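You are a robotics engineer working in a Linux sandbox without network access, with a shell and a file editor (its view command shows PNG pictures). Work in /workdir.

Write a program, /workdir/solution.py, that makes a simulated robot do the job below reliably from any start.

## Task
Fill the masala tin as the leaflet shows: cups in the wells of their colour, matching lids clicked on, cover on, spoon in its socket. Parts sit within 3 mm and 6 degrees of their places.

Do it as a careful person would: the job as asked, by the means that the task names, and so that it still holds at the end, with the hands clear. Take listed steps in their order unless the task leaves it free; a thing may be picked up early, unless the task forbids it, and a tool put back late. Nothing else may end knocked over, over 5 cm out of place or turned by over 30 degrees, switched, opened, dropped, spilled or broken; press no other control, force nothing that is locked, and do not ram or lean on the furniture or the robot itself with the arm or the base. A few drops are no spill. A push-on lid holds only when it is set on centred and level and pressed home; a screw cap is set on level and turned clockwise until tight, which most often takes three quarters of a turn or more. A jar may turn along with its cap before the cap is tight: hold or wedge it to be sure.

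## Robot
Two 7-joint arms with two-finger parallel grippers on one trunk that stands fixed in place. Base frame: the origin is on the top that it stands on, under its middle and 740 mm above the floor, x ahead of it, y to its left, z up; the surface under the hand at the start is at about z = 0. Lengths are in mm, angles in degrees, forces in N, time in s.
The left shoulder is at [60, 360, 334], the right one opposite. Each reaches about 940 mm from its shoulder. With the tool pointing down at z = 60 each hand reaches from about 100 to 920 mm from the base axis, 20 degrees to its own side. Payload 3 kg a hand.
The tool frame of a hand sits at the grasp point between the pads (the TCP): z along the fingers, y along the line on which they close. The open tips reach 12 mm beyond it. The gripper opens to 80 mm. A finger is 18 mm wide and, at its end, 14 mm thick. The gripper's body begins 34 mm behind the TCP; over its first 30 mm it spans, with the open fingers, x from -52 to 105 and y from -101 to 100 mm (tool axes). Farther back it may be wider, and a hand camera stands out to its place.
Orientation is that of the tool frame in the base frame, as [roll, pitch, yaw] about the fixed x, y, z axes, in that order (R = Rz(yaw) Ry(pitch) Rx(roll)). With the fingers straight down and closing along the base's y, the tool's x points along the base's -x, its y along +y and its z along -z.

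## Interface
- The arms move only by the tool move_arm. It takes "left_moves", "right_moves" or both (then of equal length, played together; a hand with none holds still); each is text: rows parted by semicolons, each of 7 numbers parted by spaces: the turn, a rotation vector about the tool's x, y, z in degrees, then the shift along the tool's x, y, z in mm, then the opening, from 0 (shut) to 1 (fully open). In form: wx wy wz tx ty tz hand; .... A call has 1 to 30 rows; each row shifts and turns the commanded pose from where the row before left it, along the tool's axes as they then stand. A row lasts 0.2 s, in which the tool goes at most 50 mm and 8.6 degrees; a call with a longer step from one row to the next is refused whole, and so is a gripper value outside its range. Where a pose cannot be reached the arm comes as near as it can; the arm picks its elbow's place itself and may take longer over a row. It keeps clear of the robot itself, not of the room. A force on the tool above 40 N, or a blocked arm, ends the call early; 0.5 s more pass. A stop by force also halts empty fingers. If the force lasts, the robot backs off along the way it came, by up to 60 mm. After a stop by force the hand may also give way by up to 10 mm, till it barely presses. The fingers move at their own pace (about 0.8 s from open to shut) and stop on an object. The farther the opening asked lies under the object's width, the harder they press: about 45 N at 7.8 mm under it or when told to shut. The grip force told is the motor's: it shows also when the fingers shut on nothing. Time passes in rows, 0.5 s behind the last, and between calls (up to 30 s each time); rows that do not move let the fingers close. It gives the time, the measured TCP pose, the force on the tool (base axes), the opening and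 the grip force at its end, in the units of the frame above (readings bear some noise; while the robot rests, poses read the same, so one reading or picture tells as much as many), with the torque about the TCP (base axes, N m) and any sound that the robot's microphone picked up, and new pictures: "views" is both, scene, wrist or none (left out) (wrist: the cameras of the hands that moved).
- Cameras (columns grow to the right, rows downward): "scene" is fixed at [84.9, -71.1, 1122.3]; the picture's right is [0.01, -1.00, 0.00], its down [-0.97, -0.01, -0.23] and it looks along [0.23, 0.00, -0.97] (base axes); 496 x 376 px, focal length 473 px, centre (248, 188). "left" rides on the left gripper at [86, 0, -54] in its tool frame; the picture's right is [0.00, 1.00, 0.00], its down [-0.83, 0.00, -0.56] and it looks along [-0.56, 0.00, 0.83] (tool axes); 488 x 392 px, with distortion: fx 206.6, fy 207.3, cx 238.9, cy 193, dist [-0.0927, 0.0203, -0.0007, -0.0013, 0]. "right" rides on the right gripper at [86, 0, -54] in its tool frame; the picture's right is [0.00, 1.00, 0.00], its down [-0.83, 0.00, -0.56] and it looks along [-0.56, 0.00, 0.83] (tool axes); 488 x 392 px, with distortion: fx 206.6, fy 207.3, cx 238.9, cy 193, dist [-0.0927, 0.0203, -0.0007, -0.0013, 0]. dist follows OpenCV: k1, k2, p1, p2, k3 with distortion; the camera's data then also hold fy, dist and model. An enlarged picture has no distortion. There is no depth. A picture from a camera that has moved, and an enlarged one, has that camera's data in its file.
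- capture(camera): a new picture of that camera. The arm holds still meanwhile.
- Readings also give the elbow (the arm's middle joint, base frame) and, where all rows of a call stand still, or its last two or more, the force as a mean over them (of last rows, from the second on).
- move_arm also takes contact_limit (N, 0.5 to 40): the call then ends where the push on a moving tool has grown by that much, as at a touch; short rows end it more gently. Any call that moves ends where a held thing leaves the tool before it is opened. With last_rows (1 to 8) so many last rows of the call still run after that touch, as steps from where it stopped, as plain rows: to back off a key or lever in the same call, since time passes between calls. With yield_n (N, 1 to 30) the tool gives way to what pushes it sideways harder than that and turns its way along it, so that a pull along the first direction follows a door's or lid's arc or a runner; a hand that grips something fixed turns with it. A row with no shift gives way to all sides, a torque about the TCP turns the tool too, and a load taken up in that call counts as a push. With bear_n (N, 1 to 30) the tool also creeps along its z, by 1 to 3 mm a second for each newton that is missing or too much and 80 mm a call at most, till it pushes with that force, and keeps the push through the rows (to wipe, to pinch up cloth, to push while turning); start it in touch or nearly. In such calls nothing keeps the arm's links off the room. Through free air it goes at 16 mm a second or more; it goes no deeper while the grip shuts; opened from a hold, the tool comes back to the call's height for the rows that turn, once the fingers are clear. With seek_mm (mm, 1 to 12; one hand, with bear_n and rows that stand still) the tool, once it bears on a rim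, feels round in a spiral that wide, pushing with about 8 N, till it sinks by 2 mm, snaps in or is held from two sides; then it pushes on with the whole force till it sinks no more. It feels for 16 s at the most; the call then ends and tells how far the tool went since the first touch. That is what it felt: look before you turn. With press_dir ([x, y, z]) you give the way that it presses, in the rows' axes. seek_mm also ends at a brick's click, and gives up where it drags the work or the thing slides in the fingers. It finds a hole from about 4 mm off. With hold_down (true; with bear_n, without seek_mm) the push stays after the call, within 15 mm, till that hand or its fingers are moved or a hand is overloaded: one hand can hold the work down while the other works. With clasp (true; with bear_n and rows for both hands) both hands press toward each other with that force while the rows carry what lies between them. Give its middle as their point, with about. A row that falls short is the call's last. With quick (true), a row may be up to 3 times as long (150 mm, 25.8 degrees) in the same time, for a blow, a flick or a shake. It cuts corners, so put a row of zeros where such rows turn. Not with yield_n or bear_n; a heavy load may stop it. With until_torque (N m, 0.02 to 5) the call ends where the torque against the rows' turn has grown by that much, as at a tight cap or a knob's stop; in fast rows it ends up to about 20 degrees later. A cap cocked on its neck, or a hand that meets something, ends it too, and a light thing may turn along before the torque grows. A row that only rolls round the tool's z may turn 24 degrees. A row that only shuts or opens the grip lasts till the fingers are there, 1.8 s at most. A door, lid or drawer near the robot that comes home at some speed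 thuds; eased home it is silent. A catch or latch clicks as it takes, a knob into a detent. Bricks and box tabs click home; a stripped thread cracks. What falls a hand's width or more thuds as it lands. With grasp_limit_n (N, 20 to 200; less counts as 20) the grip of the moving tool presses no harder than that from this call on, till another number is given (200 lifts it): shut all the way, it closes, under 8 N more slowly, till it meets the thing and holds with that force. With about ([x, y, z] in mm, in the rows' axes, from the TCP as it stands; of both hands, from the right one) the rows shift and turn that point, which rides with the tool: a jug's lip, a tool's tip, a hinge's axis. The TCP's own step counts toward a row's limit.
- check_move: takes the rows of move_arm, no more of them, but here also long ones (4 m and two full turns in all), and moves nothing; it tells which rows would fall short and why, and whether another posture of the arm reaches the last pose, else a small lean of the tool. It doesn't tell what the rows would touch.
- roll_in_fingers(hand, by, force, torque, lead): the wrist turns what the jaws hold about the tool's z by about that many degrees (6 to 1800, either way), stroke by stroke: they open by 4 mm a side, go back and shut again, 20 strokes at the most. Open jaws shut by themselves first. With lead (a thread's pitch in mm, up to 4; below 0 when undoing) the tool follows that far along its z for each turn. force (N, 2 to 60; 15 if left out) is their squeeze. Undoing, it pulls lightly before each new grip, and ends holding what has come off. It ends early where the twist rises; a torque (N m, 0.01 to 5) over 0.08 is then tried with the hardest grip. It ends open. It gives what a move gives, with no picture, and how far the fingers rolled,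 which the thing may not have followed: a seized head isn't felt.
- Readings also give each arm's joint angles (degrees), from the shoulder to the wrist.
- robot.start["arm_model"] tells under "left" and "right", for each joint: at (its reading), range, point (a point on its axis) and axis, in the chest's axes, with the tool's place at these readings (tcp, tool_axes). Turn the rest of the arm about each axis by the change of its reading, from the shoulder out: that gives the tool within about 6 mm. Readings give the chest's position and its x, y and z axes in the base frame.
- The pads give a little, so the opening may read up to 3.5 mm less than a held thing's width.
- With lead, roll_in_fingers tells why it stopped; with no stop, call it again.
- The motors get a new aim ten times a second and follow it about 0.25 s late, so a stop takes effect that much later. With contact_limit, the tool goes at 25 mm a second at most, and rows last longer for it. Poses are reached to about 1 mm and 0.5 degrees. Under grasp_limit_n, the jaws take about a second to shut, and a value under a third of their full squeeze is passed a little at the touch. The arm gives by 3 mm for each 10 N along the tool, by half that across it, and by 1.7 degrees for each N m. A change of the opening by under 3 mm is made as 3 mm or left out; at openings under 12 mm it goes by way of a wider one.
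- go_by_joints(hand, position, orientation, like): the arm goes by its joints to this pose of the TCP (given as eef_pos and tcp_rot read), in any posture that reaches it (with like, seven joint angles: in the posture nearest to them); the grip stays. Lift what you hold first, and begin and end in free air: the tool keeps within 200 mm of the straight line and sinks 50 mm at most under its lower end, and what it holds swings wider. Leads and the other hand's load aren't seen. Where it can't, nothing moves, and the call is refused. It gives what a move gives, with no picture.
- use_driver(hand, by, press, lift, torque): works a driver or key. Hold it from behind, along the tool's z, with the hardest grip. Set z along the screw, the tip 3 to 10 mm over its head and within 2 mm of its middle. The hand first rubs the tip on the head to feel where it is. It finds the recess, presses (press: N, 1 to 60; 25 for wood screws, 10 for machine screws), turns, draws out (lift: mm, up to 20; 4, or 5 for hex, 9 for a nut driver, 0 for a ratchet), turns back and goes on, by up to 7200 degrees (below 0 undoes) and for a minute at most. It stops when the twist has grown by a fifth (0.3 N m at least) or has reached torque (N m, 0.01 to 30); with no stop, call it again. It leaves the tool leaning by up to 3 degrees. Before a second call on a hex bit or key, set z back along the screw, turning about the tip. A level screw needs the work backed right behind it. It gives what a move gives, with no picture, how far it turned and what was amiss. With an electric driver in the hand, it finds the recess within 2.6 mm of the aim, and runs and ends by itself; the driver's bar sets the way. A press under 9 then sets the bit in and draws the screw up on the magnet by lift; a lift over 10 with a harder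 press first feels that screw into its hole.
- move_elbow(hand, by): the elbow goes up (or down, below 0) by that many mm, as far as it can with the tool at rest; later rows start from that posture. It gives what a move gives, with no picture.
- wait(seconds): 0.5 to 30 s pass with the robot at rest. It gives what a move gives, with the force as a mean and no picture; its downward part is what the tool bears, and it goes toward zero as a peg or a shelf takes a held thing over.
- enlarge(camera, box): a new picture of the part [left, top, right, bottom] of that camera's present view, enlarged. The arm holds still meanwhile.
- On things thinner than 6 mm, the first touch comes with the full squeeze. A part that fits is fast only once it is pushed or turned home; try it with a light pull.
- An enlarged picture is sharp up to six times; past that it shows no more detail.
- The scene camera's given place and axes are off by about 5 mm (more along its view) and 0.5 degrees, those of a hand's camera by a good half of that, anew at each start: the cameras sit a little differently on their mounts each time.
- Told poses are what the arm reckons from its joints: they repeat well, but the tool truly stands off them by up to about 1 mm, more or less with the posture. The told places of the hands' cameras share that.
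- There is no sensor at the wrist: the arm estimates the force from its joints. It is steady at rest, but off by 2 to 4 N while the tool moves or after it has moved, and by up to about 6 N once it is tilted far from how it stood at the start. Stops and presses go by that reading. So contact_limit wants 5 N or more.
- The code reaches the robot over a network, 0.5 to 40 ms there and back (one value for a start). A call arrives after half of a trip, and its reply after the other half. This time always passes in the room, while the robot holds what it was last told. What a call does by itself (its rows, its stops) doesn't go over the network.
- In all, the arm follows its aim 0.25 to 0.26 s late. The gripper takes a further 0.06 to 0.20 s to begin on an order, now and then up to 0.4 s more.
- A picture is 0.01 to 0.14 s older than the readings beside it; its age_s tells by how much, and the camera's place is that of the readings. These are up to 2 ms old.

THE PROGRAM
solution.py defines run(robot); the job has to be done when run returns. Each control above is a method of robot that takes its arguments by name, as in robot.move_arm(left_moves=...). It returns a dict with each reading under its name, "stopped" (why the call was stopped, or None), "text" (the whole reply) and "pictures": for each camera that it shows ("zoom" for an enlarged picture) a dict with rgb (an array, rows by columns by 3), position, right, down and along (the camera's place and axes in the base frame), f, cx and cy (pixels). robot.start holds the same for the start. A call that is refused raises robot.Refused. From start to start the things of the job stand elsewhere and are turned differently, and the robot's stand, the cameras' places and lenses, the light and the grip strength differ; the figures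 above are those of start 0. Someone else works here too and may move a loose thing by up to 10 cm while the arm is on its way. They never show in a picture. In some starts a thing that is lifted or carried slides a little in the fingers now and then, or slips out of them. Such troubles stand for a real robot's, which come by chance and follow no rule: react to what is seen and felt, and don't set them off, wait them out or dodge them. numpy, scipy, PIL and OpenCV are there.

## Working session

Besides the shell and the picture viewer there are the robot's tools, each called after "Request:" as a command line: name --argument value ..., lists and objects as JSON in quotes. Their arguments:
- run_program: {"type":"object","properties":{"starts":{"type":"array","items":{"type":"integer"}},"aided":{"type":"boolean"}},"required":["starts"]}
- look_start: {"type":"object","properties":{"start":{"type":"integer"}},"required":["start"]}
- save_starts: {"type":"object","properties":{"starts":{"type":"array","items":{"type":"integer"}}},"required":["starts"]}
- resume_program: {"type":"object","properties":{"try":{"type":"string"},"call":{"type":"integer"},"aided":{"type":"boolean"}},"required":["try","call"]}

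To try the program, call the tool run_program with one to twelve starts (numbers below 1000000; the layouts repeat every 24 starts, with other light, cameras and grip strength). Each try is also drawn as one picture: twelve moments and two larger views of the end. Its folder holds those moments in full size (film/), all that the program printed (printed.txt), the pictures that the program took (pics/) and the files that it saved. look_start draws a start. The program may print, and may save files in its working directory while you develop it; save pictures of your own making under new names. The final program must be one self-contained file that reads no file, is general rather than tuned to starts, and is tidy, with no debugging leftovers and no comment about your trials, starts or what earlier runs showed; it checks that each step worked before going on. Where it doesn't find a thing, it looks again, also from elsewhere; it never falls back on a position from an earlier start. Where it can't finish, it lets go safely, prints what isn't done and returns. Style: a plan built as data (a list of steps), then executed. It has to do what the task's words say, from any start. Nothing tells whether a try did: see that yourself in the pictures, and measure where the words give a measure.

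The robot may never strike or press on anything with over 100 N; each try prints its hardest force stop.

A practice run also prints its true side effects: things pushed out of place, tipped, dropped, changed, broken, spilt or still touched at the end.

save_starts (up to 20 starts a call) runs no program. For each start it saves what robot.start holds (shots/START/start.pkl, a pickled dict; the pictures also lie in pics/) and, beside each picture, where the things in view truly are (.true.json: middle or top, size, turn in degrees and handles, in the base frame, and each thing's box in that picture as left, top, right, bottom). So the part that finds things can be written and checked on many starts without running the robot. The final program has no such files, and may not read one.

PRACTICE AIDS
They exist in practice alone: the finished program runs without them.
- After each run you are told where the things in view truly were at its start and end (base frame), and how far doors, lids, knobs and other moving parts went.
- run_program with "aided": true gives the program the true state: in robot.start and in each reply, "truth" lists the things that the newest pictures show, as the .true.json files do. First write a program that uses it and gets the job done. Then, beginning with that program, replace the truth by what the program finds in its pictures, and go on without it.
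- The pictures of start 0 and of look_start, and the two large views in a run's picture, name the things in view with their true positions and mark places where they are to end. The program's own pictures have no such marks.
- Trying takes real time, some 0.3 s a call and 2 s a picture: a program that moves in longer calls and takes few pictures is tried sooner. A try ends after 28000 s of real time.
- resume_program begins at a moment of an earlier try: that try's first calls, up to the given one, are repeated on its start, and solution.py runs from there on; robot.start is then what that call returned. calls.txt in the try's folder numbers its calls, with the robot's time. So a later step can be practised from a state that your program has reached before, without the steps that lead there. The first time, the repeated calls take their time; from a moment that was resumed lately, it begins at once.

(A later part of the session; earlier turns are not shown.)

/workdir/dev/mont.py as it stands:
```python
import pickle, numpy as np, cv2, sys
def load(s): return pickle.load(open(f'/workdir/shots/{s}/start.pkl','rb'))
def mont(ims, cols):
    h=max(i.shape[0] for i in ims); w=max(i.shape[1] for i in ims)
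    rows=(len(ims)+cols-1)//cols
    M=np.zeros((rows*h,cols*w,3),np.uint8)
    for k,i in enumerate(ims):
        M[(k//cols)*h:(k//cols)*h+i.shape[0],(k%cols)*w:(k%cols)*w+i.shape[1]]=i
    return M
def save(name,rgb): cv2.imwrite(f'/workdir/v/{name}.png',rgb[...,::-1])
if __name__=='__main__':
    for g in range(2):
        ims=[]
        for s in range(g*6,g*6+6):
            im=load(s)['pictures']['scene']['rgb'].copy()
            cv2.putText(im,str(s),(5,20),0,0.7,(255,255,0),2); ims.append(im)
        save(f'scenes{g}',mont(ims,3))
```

View /workdir/v/scenes0.png

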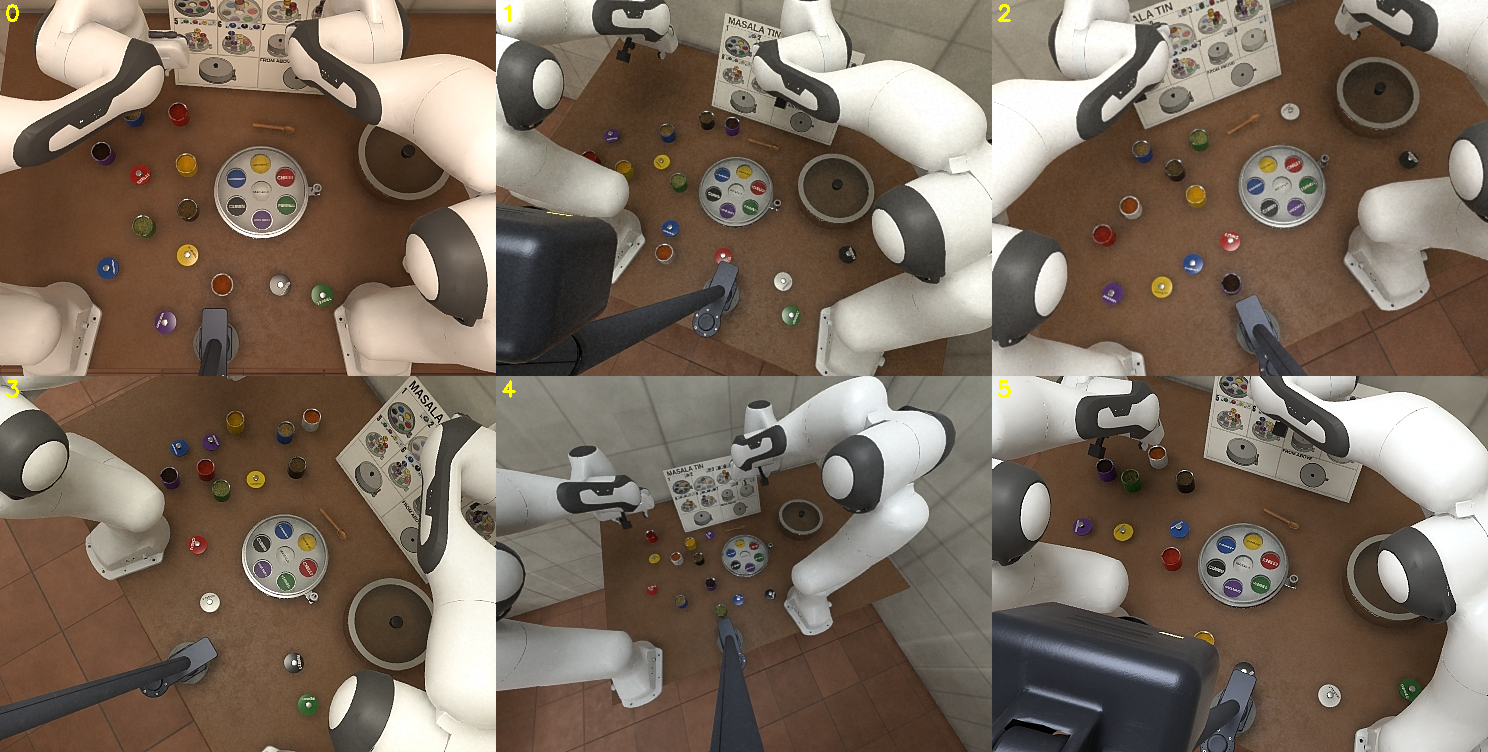

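View /workdir/v/scenes1.png

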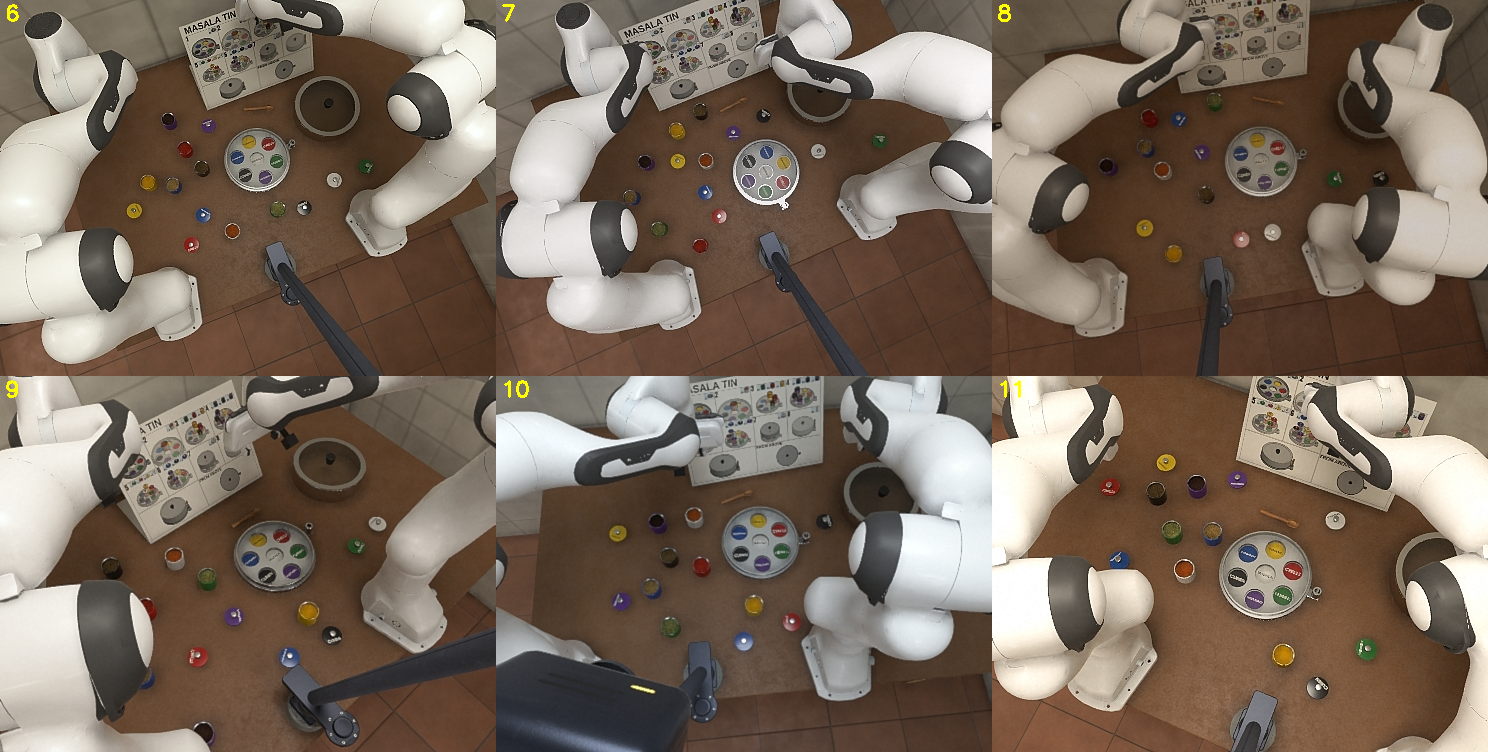

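View /workdir/v/scenes2.png

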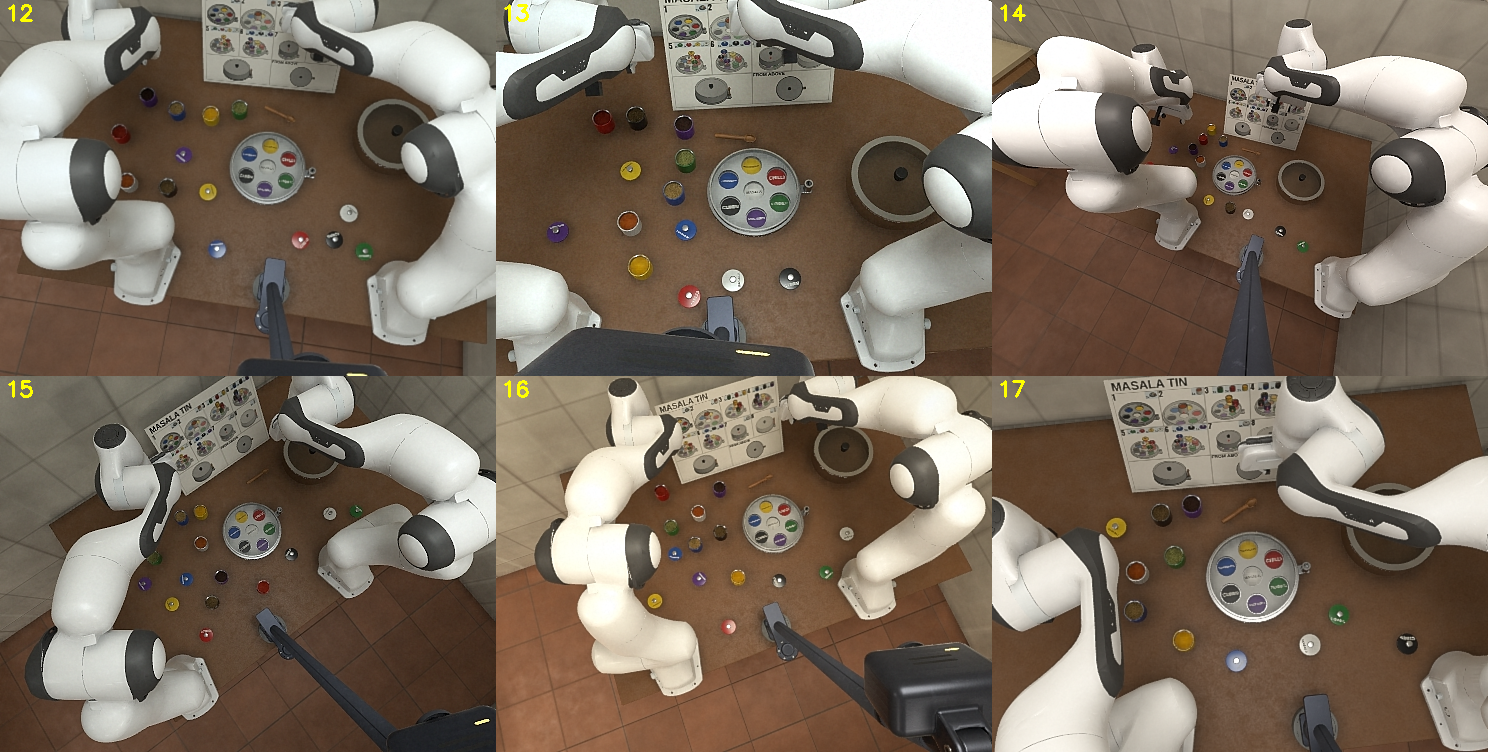

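View /workdir/v/scenes3.png

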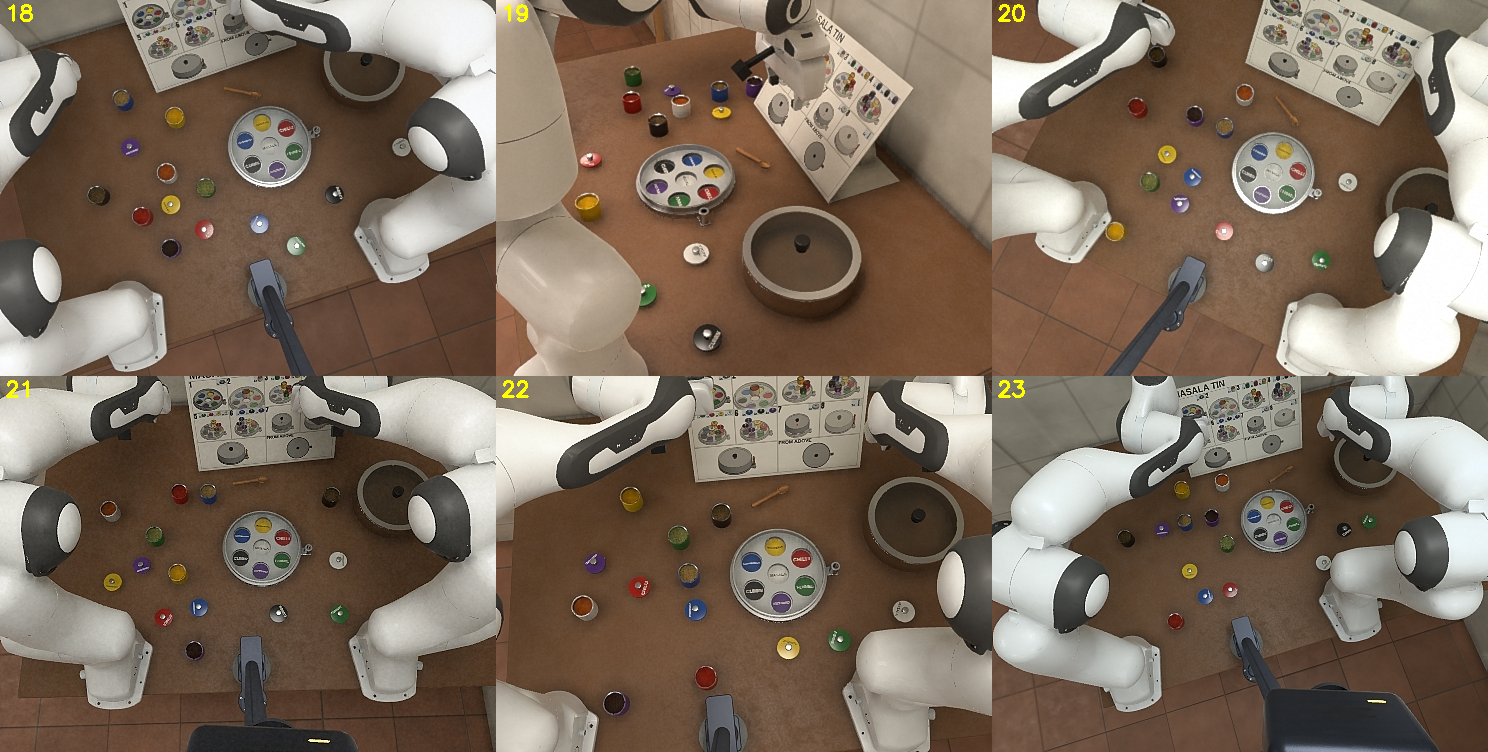

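```bash
cd /workdir; cat > solution.py <<'E'
import numpy as np, cv2
from scipy.spatial.transform import Rotation as Rot
def proj(p,P):
    d=np.array(P,float)-p['position']
    z=d@p['along']; return p['cx']+p['f']*(d@p['right'])/z, p['cy']+p['f']*(d@p['down'])/z
def run(robot):
    s=robot.start
    print(s.keys()); print(s.get('truth'))
    print([m for m in dir(robot) if not m.startswith('_')])
    r=robot.move_arm(left_moves=';'.join(['0 0 0 0 40 -10 1']*7), right_moves=';'.join(['0 0 0 0 -40 -10 1']*7), views='scene')
    print(r['text'])
    p=r['pictures']['scene']
    T={t['name']:t for t in r['truth']['things']} if isinstance(r['truth'],dict) else {t['name']:t for t in r['truth']}
    print(T.keys())
    b=T['masala tin base']['centre']
    for dy in (110,0,-110):
      for x,z in ((730,200),(680,120),(630,45)):
        u,v=proj(p,[x,b[1]+30+dy,z])
        u=min(max(u,42),454); v=min(max(v,32),344)
        r=robot.enlarge(camera='scene',box=[int(u-41),int(v-31),int(u+41),int(v+31)])
    print(r['text']); print({k:(v.shape if k=='rgb' else v) for k,v in r['pictures']['zoom'].items()})
    for n in ['masala tin base','spice spoon','masala tin cover','masala cup','masala lid']:
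        u,v=proj(p,T[n]['centre'])
        h=60 if 'tin' in n else 41
        r=robot.enlarge(camera='scene',box=[int(u-h),int(v-h*.75),int(u+h),int(v+h*.75)])
E
```

```text
(no output)
```

Request:
run_program --starts '[19,21]' --aided true

```text
start 19: the program ran to its end; ended at 2 s after 15 calls; force stops 0; side effects: none; picture: runs/004_start19/film.png
truly, at the start (base frame, mm): masala tin base middle [341.0, 18.0, 18.0], turned -92.0 degrees; masala cup middle [425.0, 302.0, 21.0], turned -148.0 degrees; turmeric cup middle [119.0, 26.0, 21.0], turned 34.0 degrees; chilli cup middle [308.0, 375.0, 21.0], turned -70.0 degrees; fennel cup middle [346.0, 505.0, 21.0], turned -116.0 degrees; mustard cup middle [649.0, 308.0, 21.0], turned 6.0 degrees; cumin cup middle [343.0, 245.0, 21.0], turned -117.0 degrees; coriander cup middle [549.0, 326.0, 21.0], turned -173.0 degrees; masala tin cover middle [462.0, -286.0, 43.0], turned -171.0 degrees; spice spoon middle [518.0, 43.0, 6.0], turned -139.0 degrees; masala lid middle [288.0, -177.0, 12.0], turned 89.0 degrees; turmeric lid middle [521.0, 248.0, 12.0], turned -165.0 degrees; chilli lid middle [155.0, 196.0, 12.0], turned -43.0 degrees; fennel lid middle [165.0, -225.0, 12.0], turned -180.0 degrees; mustard lid middle [433.0, 408.0, 12.0], turned -148.0 degrees; cumin lid middle [242.0, -356.0, 12.0], turned 40.0 degrees
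truly, at the end (base frame, mm): masala tin base middle [341.0, 18.0, 18.0], turned -92.0 degrees; masala cup middle [425.0, 302.0, 21.0], turned -148.0 degrees; turmeric cup middle [119.0, 26.0, 21.0], turned 34.0 degrees; chilli cup middle [308.0, 375.0, 21.0], turned -70.0 degrees; fennel cup middle [346.0, 505.0, 21.0], turned -116.0 degrees; mustard cup middle [649.0, 308.0, 21.0], turned 6.0 degrees; cumin cup middle [343.0, 245.0, 21.0], turned -117.0 degrees; coriander cup middle [549.0, 326.0, 21.0], turned -173.0 degrees; masala tin cover middle [462.0, -286.0, 43.0], turned -171.0 degrees; spice spoon middle [518.0, 43.0, 6.0], turned -139.0 degrees; masala lid middle [288.0, -177.0, 12.0], turned 89.0 degrees; turmeric lid middle [521.0, 248.0, 12.0], turned -165.0 degrees; chilli lid middle [155.0, 196.0, 12.0], turned -43.0 degrees; fennel lid middle [165.0, -225.0, 12.0], turned -180.0 degrees; mustard lid middle [433.0, 408.0, 12.0], turned -148.0 degrees; cumin lid middle [242.0, -356.0, 12.0], turned 40.0 degrees
 'masala tin cover', 'centre': [462.0, -286.0, 43.0], 'size': [225.0, 225.0, 86.0], 'yaw': -171.0, 'tilt': 0, 'foot_top_z': [0.0, 86.0]}, {'name': 'spice spoon', 'centre': [518.0, 43.0, 6.0], 'size': [12.0, 23.0, 105.0], 'yaw': -139.0, 'tilt': 90, 'foot_top_z': [0.0, 12.0]}, {'name': 'masala lid', 'centre': [288.0, -177.0, 12.0], 'size': [50.0, 50.0, 24.0], 'yaw': 89.0, 'tilt': 0, 'foot_top_z': [0.0, 24.0]}, {'name': 'turmeric lid', 'centre': [521.0, 248.0, 12.0], 'size': [50.0, 50.0, 24.0], 'yaw': -165.0, 'tilt': 0, 'foot_top_z': [0.0, 24.0]}, {'name': 'chilli lid', 'centre': [155.0, 196.0, 12.0], 'size': [50.0, 50.0, 24.0], 'yaw': -43.0, 'tilt': 0, 'foot_top_z': [0.0, 24.0]}, {'name': 'fennel lid', 'centre': [165.0, -225.0, 12.0], 'size':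 [50.0, 50.0, 24.0], 'yaw': -180.0, 'tilt': 0, 'foot_top_z': [0.0, 24.0]}, {'name': 'mustard lid', 'centre': [433.0, 408.0, 12.0], 'size': [50.0, 50.0, 24.0], 'yaw': -148.0, 'tilt': 0, 'foot_top_z': [0.0, 24.0]}, {'name': 'cumin lid', 'centre': [242.0, -356.0, 12.0], 'size': [50.0, 50.0, 24.0], 'yaw': 40.0, 'tilt': 0, 'foot_top_z': [0.0, 24.0]}]
['Refused', 'start']
t: 2.1
left_eef_pos: [540.7, 679.1, 319.6]
left_tcp_rot: [-179.9, 0.0, -180.0]
left_contact_force: [0.5, 1.8, -2.0]
left_moment: [-0.23, 0.09, -0.03]
left_gripper_width: 80.1
left_gripper_force: 0.0
left_joint angles: [-17.9, 5.9, -16.2, 113.3, 1.9, 61.1, -35.0]
left_elbow: [159.0, 415.9, 640.1]
right_eef_pos: [529.4, -346.7, 330.6]
right_tcp_rot: [179.9, 0.0, -180.0]
right_contact_force: [-0.7, 0.9, -0.5]
right_moment: [-0.1, 0.03, 0.09]
right_gripper_width: 80.1
right_gripper_force: 0.1
right_joint angles: [12.3, -13.3, -10.2, 133.4, -2.6, 59.7, 3.7]
right_elbow: [69.0, -372.9, 660.1]
left joints allow a turn about the tool's z of: [170.0, -150.0]
right joints allow a turn about the tool's z of: [120.0, -220.0]
chest position: [0.0, -0.1, 334.0]
chest axes: [[1.0, 0.0, 0.0], [0.0, 1.0, 0.0], [0.0, 0.0, 1.0]]
dict_keys(['masala tin base', 'masala cup', 'turmeric cup', 'chilli cup', 'fennel cup', 'mustard cup', 'cumin cup', 'coriander cup', 'masala tin cover', 'spice spoon', 'masala lid', 'turmeric lid', 'chilli lid', 'fennel lid', 'mustard lid', 'cumin lid'])
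6.05 times; it has an f, cx and cy of its own
{'position': array([ 124.8, -758.7,  761.9]), 'right': array([ 0.9072, -0.4207,  0.    ]), 'down': array([-0.2937, -0.6333, -0.716 ]), 'along': array([ 0.3012,  0.6495, -0.6981]), 'f': 2861.8, 'cx': -175.4, 'cy': 387.6, 'age_s': 0.096, 'rgb': (376, 496, 3)}

start 21: the program ran to its end; ended at 2 s after 15 calls; force stops 0; side effects: none; picture: runs/004_start21/film.png
truly, at the start (base frame, mm): masala tin base middle [337.0, -54.0, 18.0], turned -95.0 degrees; masala cup middle [460.0, 402.0, 21.0], turned 113.0 degrees; turmeric cup middle [263.0, 198.0, 21.0], turned 15.0 degrees; chilli cup middle [510.0, 199.0, 21.0], turned 81.0 degrees; fennel cup middle [377.0, 267.0, 21.0], turned -139.0 degrees; mustard cup middle [49.0, 150.0, 21.0], turned -50.0 degrees; cumin cup middle [488.0, -249.0, 21.0], turned 34.0 degrees; coriander cup middle [508.0, 114.0, 21.0], turned 167.0 degrees; masala tin cover middle [474.0, -429.0, 43.0], turned -81.0 degrees; spice spoon middle [555.0, -10.0, 6.0], turned -155.0 degrees; masala lid middle [295.0, -257.0, 12.0], turned -2.0 degrees; turmeric lid middle [248.0, 385.0, 12.0], turned -98.0 degrees; chilli lid middle [143.0, 238.0, 12.0], turned -35.0 degrees; fennel lid middle [140.0, -246.0, 12.0], turned 124.0 degrees; mustard lid middle [295.0, 306.0, 12.0], turned -71.0 degrees; cumin lid middle [146.0, -78.0, 12.0], turned 26.0 degrees
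truly, at the end (base frame, mm): masala tin base middle [337.0, -54.0, 18.0], turned -95.0 degrees; masala cup middle [460.0, 402.0, 21.0], turned 113.0 degrees; turmeric cup middle [263.0, 198.0, 21.0], turned 15.0 degrees; chilli cup middle [510.0, 199.0, 21.0], turned 81.0 degrees; fennel cup middle [377.0, 267.0, 21.0], turned -139.0 degrees; mustard cup middle [49.0, 150.0, 21.0], turned -50.0 degrees; cumin cup middle [488.0, -249.0, 21.0], turned 34.0 degrees; coriander cup middle [508.0, 114.0, 21.0], turned 167.0 degrees; masala tin cover middle [474.0, -429.0, 43.0], turned -81.0 degrees; spice spoon middle [555.0, -10.0, 6.0], turned -155.0 degrees; masala lid middle [295.0, -257.0, 12.0], turned -2.0 degrees; turmeric lid middle [248.0, 385.0, 12.0], turned -98.0 degrees; chilli lid middle [143.0, 238.0, 12.0], turned -35.0 degrees; fennel lid middle [140.0, -246.0, 12.0], turned 124.0 degrees; mustard lid middle [295.0, 306.0, 12.0], turned -71.0 degrees; cumin lid middle [146.0, -78.0, 12.0], turned 26.0 degrees
 {'name': 'masala tin cover', 'centre': [474.0, -429.0, 43.0], 'size': [225.0, 225.0, 86.0], 'yaw': -81.0, 'tilt': 0, 'foot_top_z': [0.0, 86.0]}, {'name': 'spice spoon', 'centre': [555.0, -10.0, 6.0], 'size': [12.0, 23.0, 105.0], 'yaw': -155.0, 'tilt': 90, 'foot_top_z': [0.0, 12.0]}, {'name': 'masala lid', 'centre': [295.0, -257.0, 12.0], 'size': [50.0, 50.0, 24.0], 'yaw': -2.0, 'tilt': 0, 'foot_top_z': [0.0, 24.0]}, {'name': 'turmeric lid', 'centre': [248.0, 385.0, 12.0], 'size': [50.0, 50.0, 24.0], 'yaw': -98.0, 'tilt': 0, 'foot_top_z': [0.0, 24.0]}, {'name': 'chilli lid', 'centre': [143.0, 238.0, 12.0], 'size': [50.0, 50.0, 24.0], 'yaw': -35.0, 'tilt': 0, 'foot_top_z': [0.0, 24.0]}, {'name': 'fennel lid', 'centre': [140.0, -246.0, 12.0], 'size':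 [50.0, 50.0, 24.0], 'yaw': 124.0, 'tilt': 0, 'foot_top_z': [0.0, 24.0]}, {'name': 'mustard lid', 'centre': [295.0, 306.0, 12.0], 'size': [50.0, 50.0, 24.0], 'yaw': -71.0, 'tilt': 0, 'foot_top_z': [0.0, 24.0]}, {'name': 'cumin lid', 'centre': [146.0, -78.0, 12.0], 'size': [50.0, 50.0, 24.0], 'yaw': 26.0, 'tilt': 0, 'foot_top_z': [0.0, 24.0]}]
['Refused', 'start']
t: 2.1
left_eef_pos: [605.0, 560.2, 330.9]
left_tcp_rot: [-179.9, 0.0, -180.0]
left_contact_force: [1.0, 0.0, -1.5]
left_moment: [0.07, -0.17, 0.17]
left_gripper_width: 79.9
left_gripper_force: 0.1
left_joint angles: [-10.6, 5.8, -10.0, 111.5, 1.2, 62.8, -21.0]
left_elbow: [168.1, 395.2, 639.8]
right_eef_pos: [605.7, -492.0, 321.7]
right_tcp_rot: [179.9, 0.0, 180.0]
right_contact_force: [-0.1, 0.1, -0.1]
right_moment: [-0.05, 0.03, 0.04]
right_gripper_width: 79.9
right_gripper_force: 0.1
right_joint angles: [-6.5, 3.0, -7.3, 116.4, 0.5, 60.7, -14.0]
right_elbow: [156.0, -381.0, 645.1]
left joints allow a turn about the tool's z of: [190.0, -140.0]
right joints allow a turn about the tool's z of: [130.0, -190.0]
chest position: [0.1, -0.1, 333.9]
chest axes: [[1.0, 0.0, 0.0], [0.0, 1.0, 0.0], [0.0, 0.0, 1.0]]
dict_keys(['masala tin base', 'masala cup', 'turmeric cup', 'chilli cup', 'fennel cup', 'mustard cup', 'cumin cup', 'coriander cup', 'masala tin cover', 'spice spoon', 'masala lid', 'turmeric lid', 'chilli lid', 'fennel lid', 'mustard lid', 'cumin lid'])
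6.05 times; it has an f, cx and cy of its own
{'position': array([ -74.6,   10.3, 1184.8]), 'right': array([-0.0261, -0.9997,  0.    ]), 'down': array([-0.9594,  0.025 , -0.2809]), 'along': array([ 0.2808, -0.0073, -0.9597]), 'f': 2597.8, 'cx': 0.0, 'cy': 913.9, 'age_s': 0.053, 'rgb': (376, 496, 3)}
```

```bash
cd /workdir; ls runs/004_start21 runs/004_start21/pics | head -60 | tr '\n' ' '; cat > dev/mp.py <<'E'
import sys,glob,cv2,numpy as np
from mont import *
# usage: mp.py name cols scale files...
name=sys.argv[1]; cols=int(sys.argv[2]); sc=float(sys.argv[3])
ims=[cv2.imread(f)[...,::-1] for f in sys.argv[4:]]
if sc!=1: ims=[cv2.resize(i,None,fx=sc,fy=sc,interpolation=cv2.INTER_CUBIC if sc>1 else cv2.INTER_AREA) for i in ims]
save(name,mont(ims,cols))
E
cd dev; P=../runs/004_start21/pics; F=($(ls $P/*zoom*.png)); python3 mp.py a 3 1 ${F[0]} ${F[3]} ${F[6]} ${F[1]} ${F[4]} ${F[7]} ${F[2]} ${F[5]} ${F[8]}; P=../runs/004_start19/pics; G=($(ls $P/*zoom*.png));python3 mp.py b 3 1 ${G[@]:9:5} ${F[@]:9:4}
```

```text
runs/004_start21: calls.txt film film.png pics printed.txt solution.py  runs/004_start21/pics: 000_left.json 000_left.png 000_right.json 000_right.png 000_scene.json 000_scene.png 001_scene.json 001_scene.png 002_zoom.json 002_zoom.png 003_zoom.json 003_zoom.png 004_zoom.json 004_zoom.png 005_zoom.json 005_zoom.png 006_zoom.json 006_zoom.png 007_zoom.json 007_zoom.png 008_zoom.json 008_zoom.png 009_zoom.json 009_zoom.png 010_zoom.json 010_zoom.png 011_zoom.json 011_zoom.png 012_zoom.json 012_zoom.png 013_zoom.json 013_zoom.png 014_zoom.json 014_zoom.png 015_zoom.json 015_zoom.png 
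```

View /workdir/v/a.png

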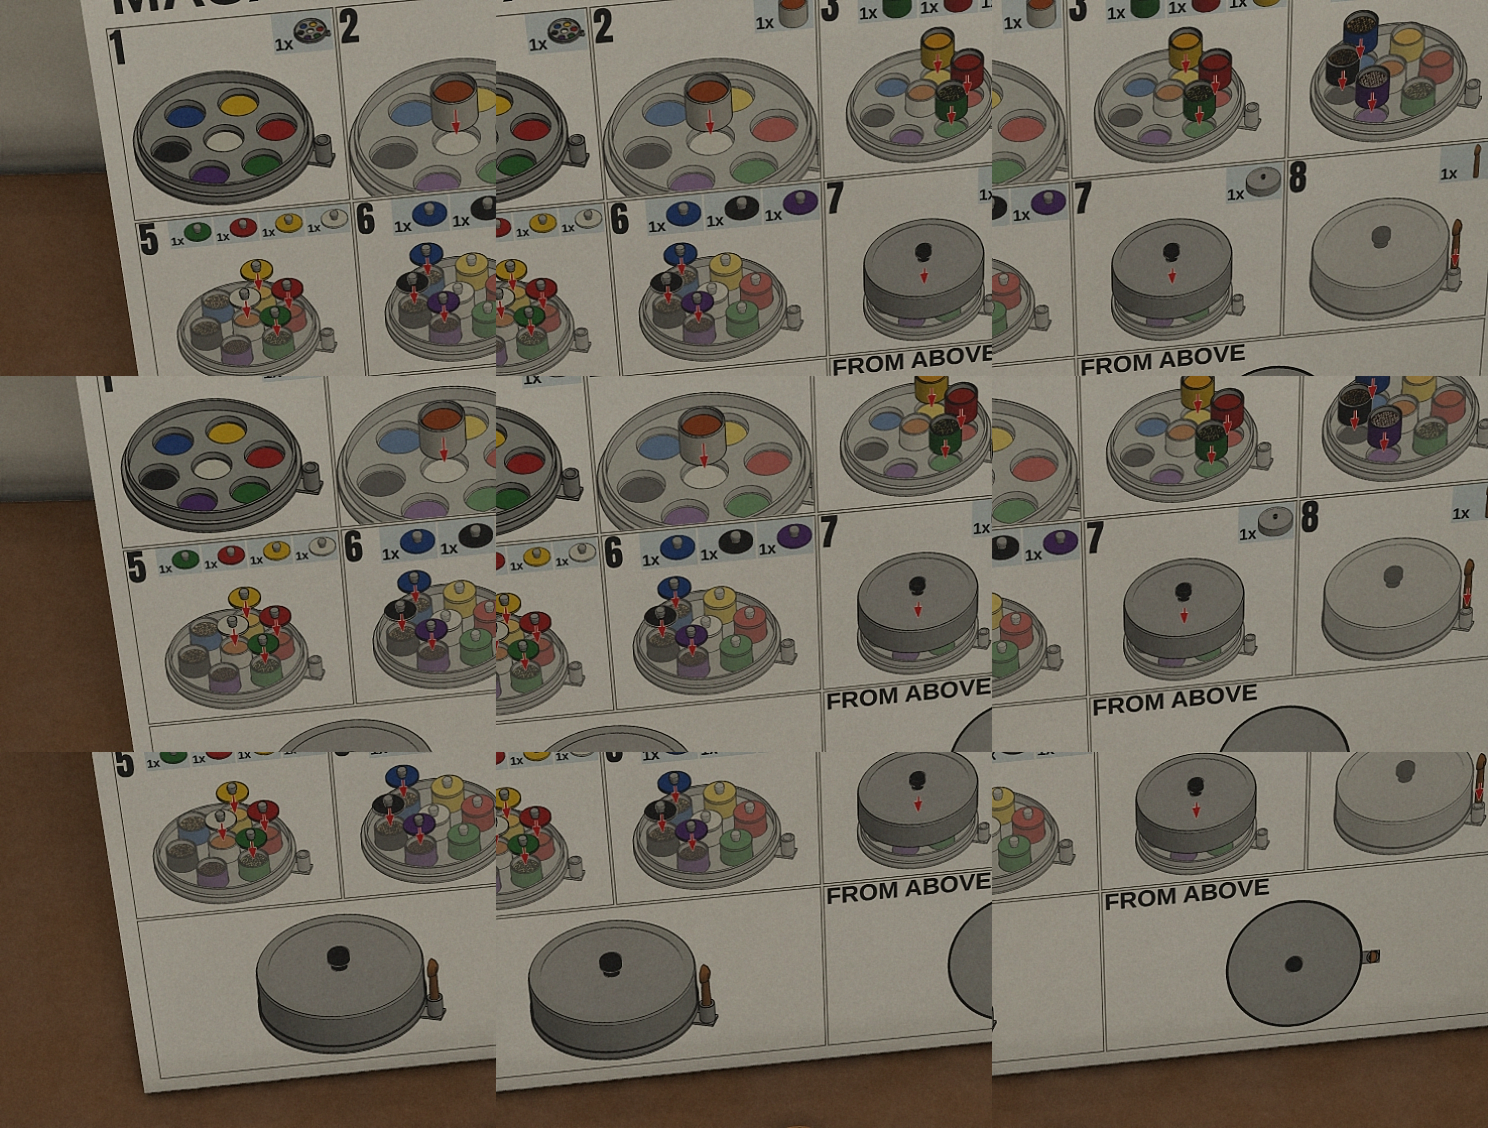

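View /workdir/v/b.png

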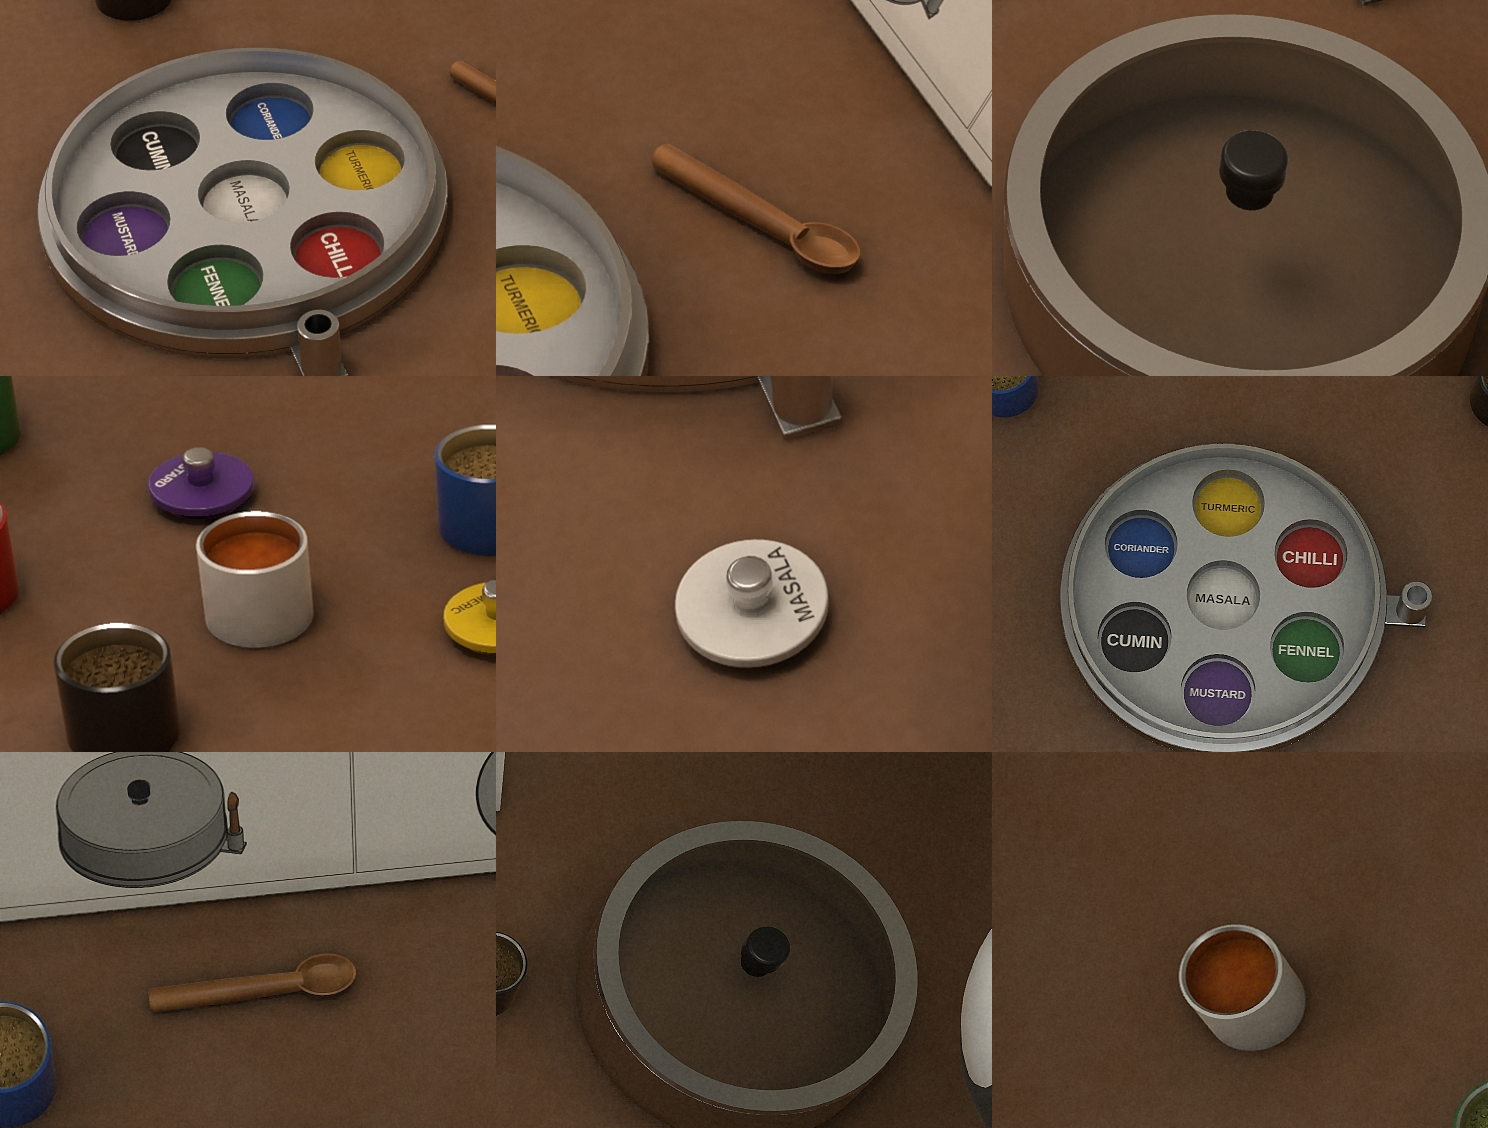

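```bash
cd /workdir; cat > dev/xlib.py <<'E'
import numpy as np, cv2, pickle, time, os
from scipy.spatial.transform import Rotation as Rot
LOG=[]
def log(*a):
    s=' '.join(str(np.round(x,2).tolist()) if isinstance(x,np.ndarray) else (f'{x:.2f}' if isinstance(x,float) else str(x)) for x in a)
    open('log.txt','a').write(s+'\n')
def down(h,pitch=0,roll=0):
    return Rot.from_euler('z',h,degrees=True).as_matrix()@Rot.from_euler('y',pitch,degrees=True).as_matrix()@Rot.from_euler('x',roll,degrees=True).as_matrix()@np.diag([-1.,1,-1])
class X:
    def __init__(s,robot):
        s.r=robot; s.last=dict(robot.start); s.open={h:s.last[h+'_gripper_width']/80 if s.last[h+'_gripper_force']<5 else 0. for h in('left','right')}
        s.open={h:min(1,v) for h,v in s.open.items()}
    def call(s,name,**k):
        r=getattr(s.r,name)(**k); s.last.update(r); return r
    def pose(s,h): return np.array(s.last[h+'_eef_pos'],float),Rot.from_euler('xyz',s.last[h+'_tcp_rot'],degrees=True).as_matrix()
    def rows(s,h,wps,step=45,turn=8,op=None):
        p,R=s.pose(h); out=[]; op=s.open[h] if op is None else op
        for q,Q in wps:
            q=np.array(q,float); Q=R if Q is None else Q
            w=Rot.from_matrix(R.T@Q).as_rotvec(degrees=True)
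            n=int(max(1,np.ceil(np.linalg.norm(q-p)/step),np.ceil(np.linalg.norm(w)/turn)))
            d=(q-p)/n; dR=Rot.from_rotvec(w/n,degrees=True).as_matrix()
            for i in range(n):
                out.append(list(w/n)+list(R.T@d)+[op]); R=R@dR
            p=q
        return out
    @staticmethod
    def txt(rows): return ';'.join(' '.join(f'{v:.3f}' for v in r) for r in rows)
    def go(s,h,*wps,step=45,turn=8,op=None,**k):
        if op is not None: s.open[h]=op
        rows=s.rows(h,wps,step,turn)
        while len(rows)>30:
            r=s.call('move_arm',**{h+'_moves':s.txt(rows[:30])}); rows=rows[30:]
        r=s.call('move_arm',**{h+'_moves':s.txt(rows)},**k)
        p,R=s.pose(h); Q=wps[-1][1]
        log('go',h,'t',r['t'],'to',np.array(wps[-1][0],float),'err',p-wps[-1][0],'rot',0 if Q is None else Rot.from_matrix(R.T@Q).as_rotvec(degrees=True),'F',r[h+'_contact_force'],'w',r[h+'_gripper_width'],r[h+'_gripper_force'],'stop',r['stopped'],s.extra(r))
        return r
    def extra(s,r):
        return [l for l in r['text'].split('\n') if not l.startswith(('t:','left_','right_','chest','left joints','right joints','pictures'))]
    def grip(s,h,op,**k):
        s.open[h]=op
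        r=s.call('move_arm',**{h+'_moves':f'0 0 0 0 0 0 {op}'},**k)
        log('grip',h,'t',r['t'],'w',r[h+'_gripper_width'],r[h+'_gripper_force'],'F',r[h+'_contact_force'],r['stopped'],s.extra(r)); return r
    def check(s,h,*wps):
        return s.r.check_move(**{h+'_moves':s.txt(s.rows(h,wps,1e9,170))})
    def truth(s):
        t=s.last['truth']; t=t['things'] if isinstance(t,dict) else t
        return {x['name']:x for x in t}
def proj(p,P):
    d=np.array(P,float)-p['position']; z=d@p['along']
    x,y=(d@p['right'])/z,(d@p['down'])/z
    if 'dist' in p:
        k=p['dist']; r2=x*x+y*y; f=1+k[0]*r2+k[1]*r2*r2
        x,y=x*f+2*k[2]*x*y+k[3]*(r2+2*x*x),y*f+k[2]*(r2+2*y*y)+2*k[3]*x*y
    return p['cx']+p['f']*x,p['cy']+p.get('fy',p['f'])*y
E
cat > dev/e1.py <<'E'
def run(robot):
    x=X(robot); T=x.truth()
    x.go('left',([420,420,330],down(0)))
    # leaflet close-up
    r=x.go('right',([500,-150,330],down(0,-25)),([560,-170,250],down(0,-25)),views='wrist')
    for box in ([60,0,244,150],[244,0,428,150],[60,100,244,250],[244,100,428,250]):
        robot.enlarge(camera='right',box=box)
    x.go('right',([420,-300,330],down(0)))
    for h in ('left','right'):
      for P in ([43,234,32],[105,216,32],[41,118,22],[104,37,22],[88,222,32]):
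        for hd in range(-180,180,45):
            t=time.time()
            r=x.check(h,([250,P[1]*.5,200],down(hd/2)),([P[0],P[1],200],down(hd)),(P,down(hd)))
            log(h,P,hd,round(time.time()-t,2),repr(r['text']))
    log(r.keys())
    # look at post and base
    x.go('right',([400,-100,300],down(90)),([350,0,300],down(175)),views='wrist')
    x.go('right',([330,0,300],down(175,-45)),views='wrist')
    x.go('right',([330,100,300],down(135,-10)),views='wrist')
    x.go('right',([130,-200,300],down(105,-30)),views='wrist')
E
cat dev/xlib.py dev/e1.py > solution.py
```

```text
(no output)
```

Request:
run_program --starts '[20]' --aided true

```text
start 20: the program ran to its end; ended at 18 s after 91 calls; force stops 0; side effects: none; picture: runs/005_start20/film.png
truly, at the start (base frame, mm): masala tin base middle [370.0, -96.0, 18.0], turned -92.0 degrees; masala cup middle [535.0, 82.0, 21.0], turned -176.0 degrees; turmeric cup middle [43.0, 234.0, 21.0], turned 156.0 degrees; chilli cup middle [374.0, 338.0, 21.0], turned 109.0 degrees; fennel cup middle [201.0, 213.0, 21.0], turned -69.0 degrees; mustard cup middle [421.0, 182.0, 21.0], turned -46.0 degrees; cumin cup middle [533.0, 354.0, 21.0], turned 18.0 degrees; coriander cup middle [425.0, 92.0, 21.0], turned 116.0 degrees; masala tin cover middle [444.0, -492.0, 43.0], turned -119.0 degrees; spice spoon middle [549.0, -43.0, 6.0], turned 169.0 degrees; masala lid middle [433.0, -280.0, 12.0], turned -97.0 degrees; turmeric lid middle [292.0, 208.0, 12.0], turned -126.0 degrees; chilli lid middle [167.0, -27.0, 12.0], turned -107.0 degrees; fennel lid middle [206.0, -298.0, 12.0], turned -77.0 degrees; mustard lid middle [183.0, 114.0, 12.0], turned 113.0 degrees; cumin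 lid middle [135.0, -162.0, 12.0], turned 93.0 degrees
truly, at the end (base frame, mm): masala tin base middle [370.0, -96.0, 18.0], turned -92.0 degrees; masala cup middle [535.0, 82.0, 21.0], turned -176.0 degrees; turmeric cup middle [43.0, 234.0, 21.0], turned 156.0 degrees; chilli cup middle [374.0, 338.0, 21.0], turned 109.0 degrees; fennel cup middle [201.0, 213.0, 21.0], turned -69.0 degrees; mustard cup middle [421.0, 182.0, 21.0], turned -46.0 degrees; cumin cup middle [533.0, 354.0, 21.0], turned 18.0 degrees; coriander cup middle [425.0, 92.0, 21.0], turned 116.0 degrees; masala tin cover middle [444.0, -492.0, 43.0], turned -119.0 degrees; spice spoon middle [549.0, -43.0, 6.0], turned 169.0 degrees; masala lid middle [433.0, -280.0, 12.0], turned -97.0 degrees; turmeric lid middle [292.0, 208.0, 12.0], turned -126.0 degrees; chilli lid middle [167.0, -27.0, 12.0], turned -107.0 degrees; mustard lid middle [183.0, 114.0, 12.0], turned 113.0 degrees; cumin lid middle [135.0, -162.0, 12.0], turned 93.0 degrees; coriander lid middle [264.0, 115.0, 12.0], turned 69.0 degrees
```

```bash
cd /workdir/runs/005_start20; ls . pics | tr '\n' ' '; echo; head -12 log.txt | cut -c1-600; tail -5 log.txt | cut -c1-500; cd pics; python3 ../../../dev/mp.py a 3 1 $(ls *.png | tail -n +4)
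```

```text
.: calls.txt film film.png log.txt pics printed.txt solution.py  pics: 000_left.json 000_left.png 000_right.json 000_right.png 000_scene.json 000_scene.png 002_right.json 002_right.png 003_zoom.json 003_zoom.png 004_zoom.json 004_zoom.png 005_zoom.json 005_zoom.png 006_zoom.json 006_zoom.png 089_right.json 089_right.png 091_right.json 091_right.png 092_right.json 092_right.png 093_right.json 093_right.png 
go left t 1.20 to [420.0, 420.0, 330.0] err [-0.8, 0.4, 0.7] rot [-0.2, 0.1, -0.0] F [1.1, 0.2, 0.1] w 80.00 0.10 stop None []
go right t 3.70 to [560.0, -170.0, 250.0] err [0.0, 0.3, 0.6] rot [0.12, 0.0, -0.18] F [-0.5, -0.7, -2.0] w 80.00 0.00 stop None []
go right t 5.30 to [420.0, -300.0, 330.0] err [-0.1, -0.8, -0.5] rot [0.0, 0.4, 0.4] F [0.1, 0.5, -3.3] w 80.00 0.10 stop None []
left [43, 234, 32] -180 0.30 'left hand would fall short: row 2, 3 (row 2: joint 2, 4 at its end (1 is at the shoulder); short by 167.0 mm and 62.0 degrees; no clear posture reaches the last pose from here)'
left [43, 234, 32] -135 0.23 'left hand would fall short: row 2, 3 (row 2: joint 2, 4 at its end (1 is at the shoulder); short by 167.0 mm and 47.0 degrees; no clear posture reaches the last pose from here)'
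left [43, 234, 32] -90 0.23 'left hand would fall short: row 2, 3 (row 2: joint 2, 4 at its end (1 is at the shoulder); short by 167.0 mm and 31.0 degrees; no clear posture reaches the last pose from here)'
left [43, 234, 32] -45 0.21 'left hand would fall short: row 2, 3 (row 2: joint 2, 4 at its end (1 is at the shoulder); short by 167.0 mm and 16.0 degrees; no clear posture reaches the last pose from here)'
left [43, 234, 32] 0 0.21 'left hand would fall short: row 2, 3 (row 2: joint 2, 4 at its end (1 is at the shoulder); short by 167.0 mm and 0.0 degrees; no clear posture reaches the last pose from here)'
left [43, 234, 32] 45 0.22 'left hand would fall short: row 2, 3 (row 2: joint 2, 4 at its end (1 is at the shoulder); short by 167.0 mm and 16.0 degrees; no clear posture reaches the last pose from here)'
left [43, 234, 32] 90 0.21 'left hand would fall short: row 2, 3 (row 2: joint 2, 4 at its end (1 is at the shoulder); short by 167.0 mm and 31.0 degrees; no clear posture reaches the last pose from here; it does with the tool turned by [30.0, 0.0, 0.0] degrees about the base axes)'
left [43, 234, 32] 135 0.21 'left hand would fall short: row 2, 3 (row 2: joint 2, 4 at its end (1 is at the shoulder); short by 167.0 mm and 47.0 degrees; no clear posture reaches the last pose from here)'
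left [105, 216, 32] -180 0.25 'left hand would fall short: row 2, 3 (row 2: joint 2, 4 at its end (1 is at the shoulder); short by 105.0 mm and 52.0 degrees; no clear posture reaches the last pose from here)'
dict_keys(['stopped', 'text', 'right hand would fall short', 'truth', 'pictures'])
go right t 11.70 to [350.0, 0.0, 300.0] err [1.2, 0.6, -0.5] rot [0.2, 0.3, -0.2] F [0.4, -0.5, -0.9] w 80.00 0.10 stop None []
go right t 13.40 to [330.0, 0.0, 300.0] err [0.0, 0.3, 1.3] rot [0.04, 0.1, 0.14] F [2.3, 1.0, 0.1] w 80.00 0.10 stop None []
go right t 15.40 to [330.0, 100.0, 300.0] err [0.5, -0.3, -0.9] rot [0.21, -0.1, -0.49] F [-0.4, -0.6, -2.3] w 80.00 0.00 stop None []
go right t 18.10 to [130.0, -200.0, 300.0] err [42.0, 58.5, 0.1] rot [2.21, -3.75, 5.85] F [0.0, -0.8, -1.6] w 80.00 0.10 stop None ['right hand out of reach, approached as far as the arm can: row 8 (row 8: joint 2, 4 at its end (1 is at the shoulder); short by 32.0 mm and 3.0 degrees)']
```

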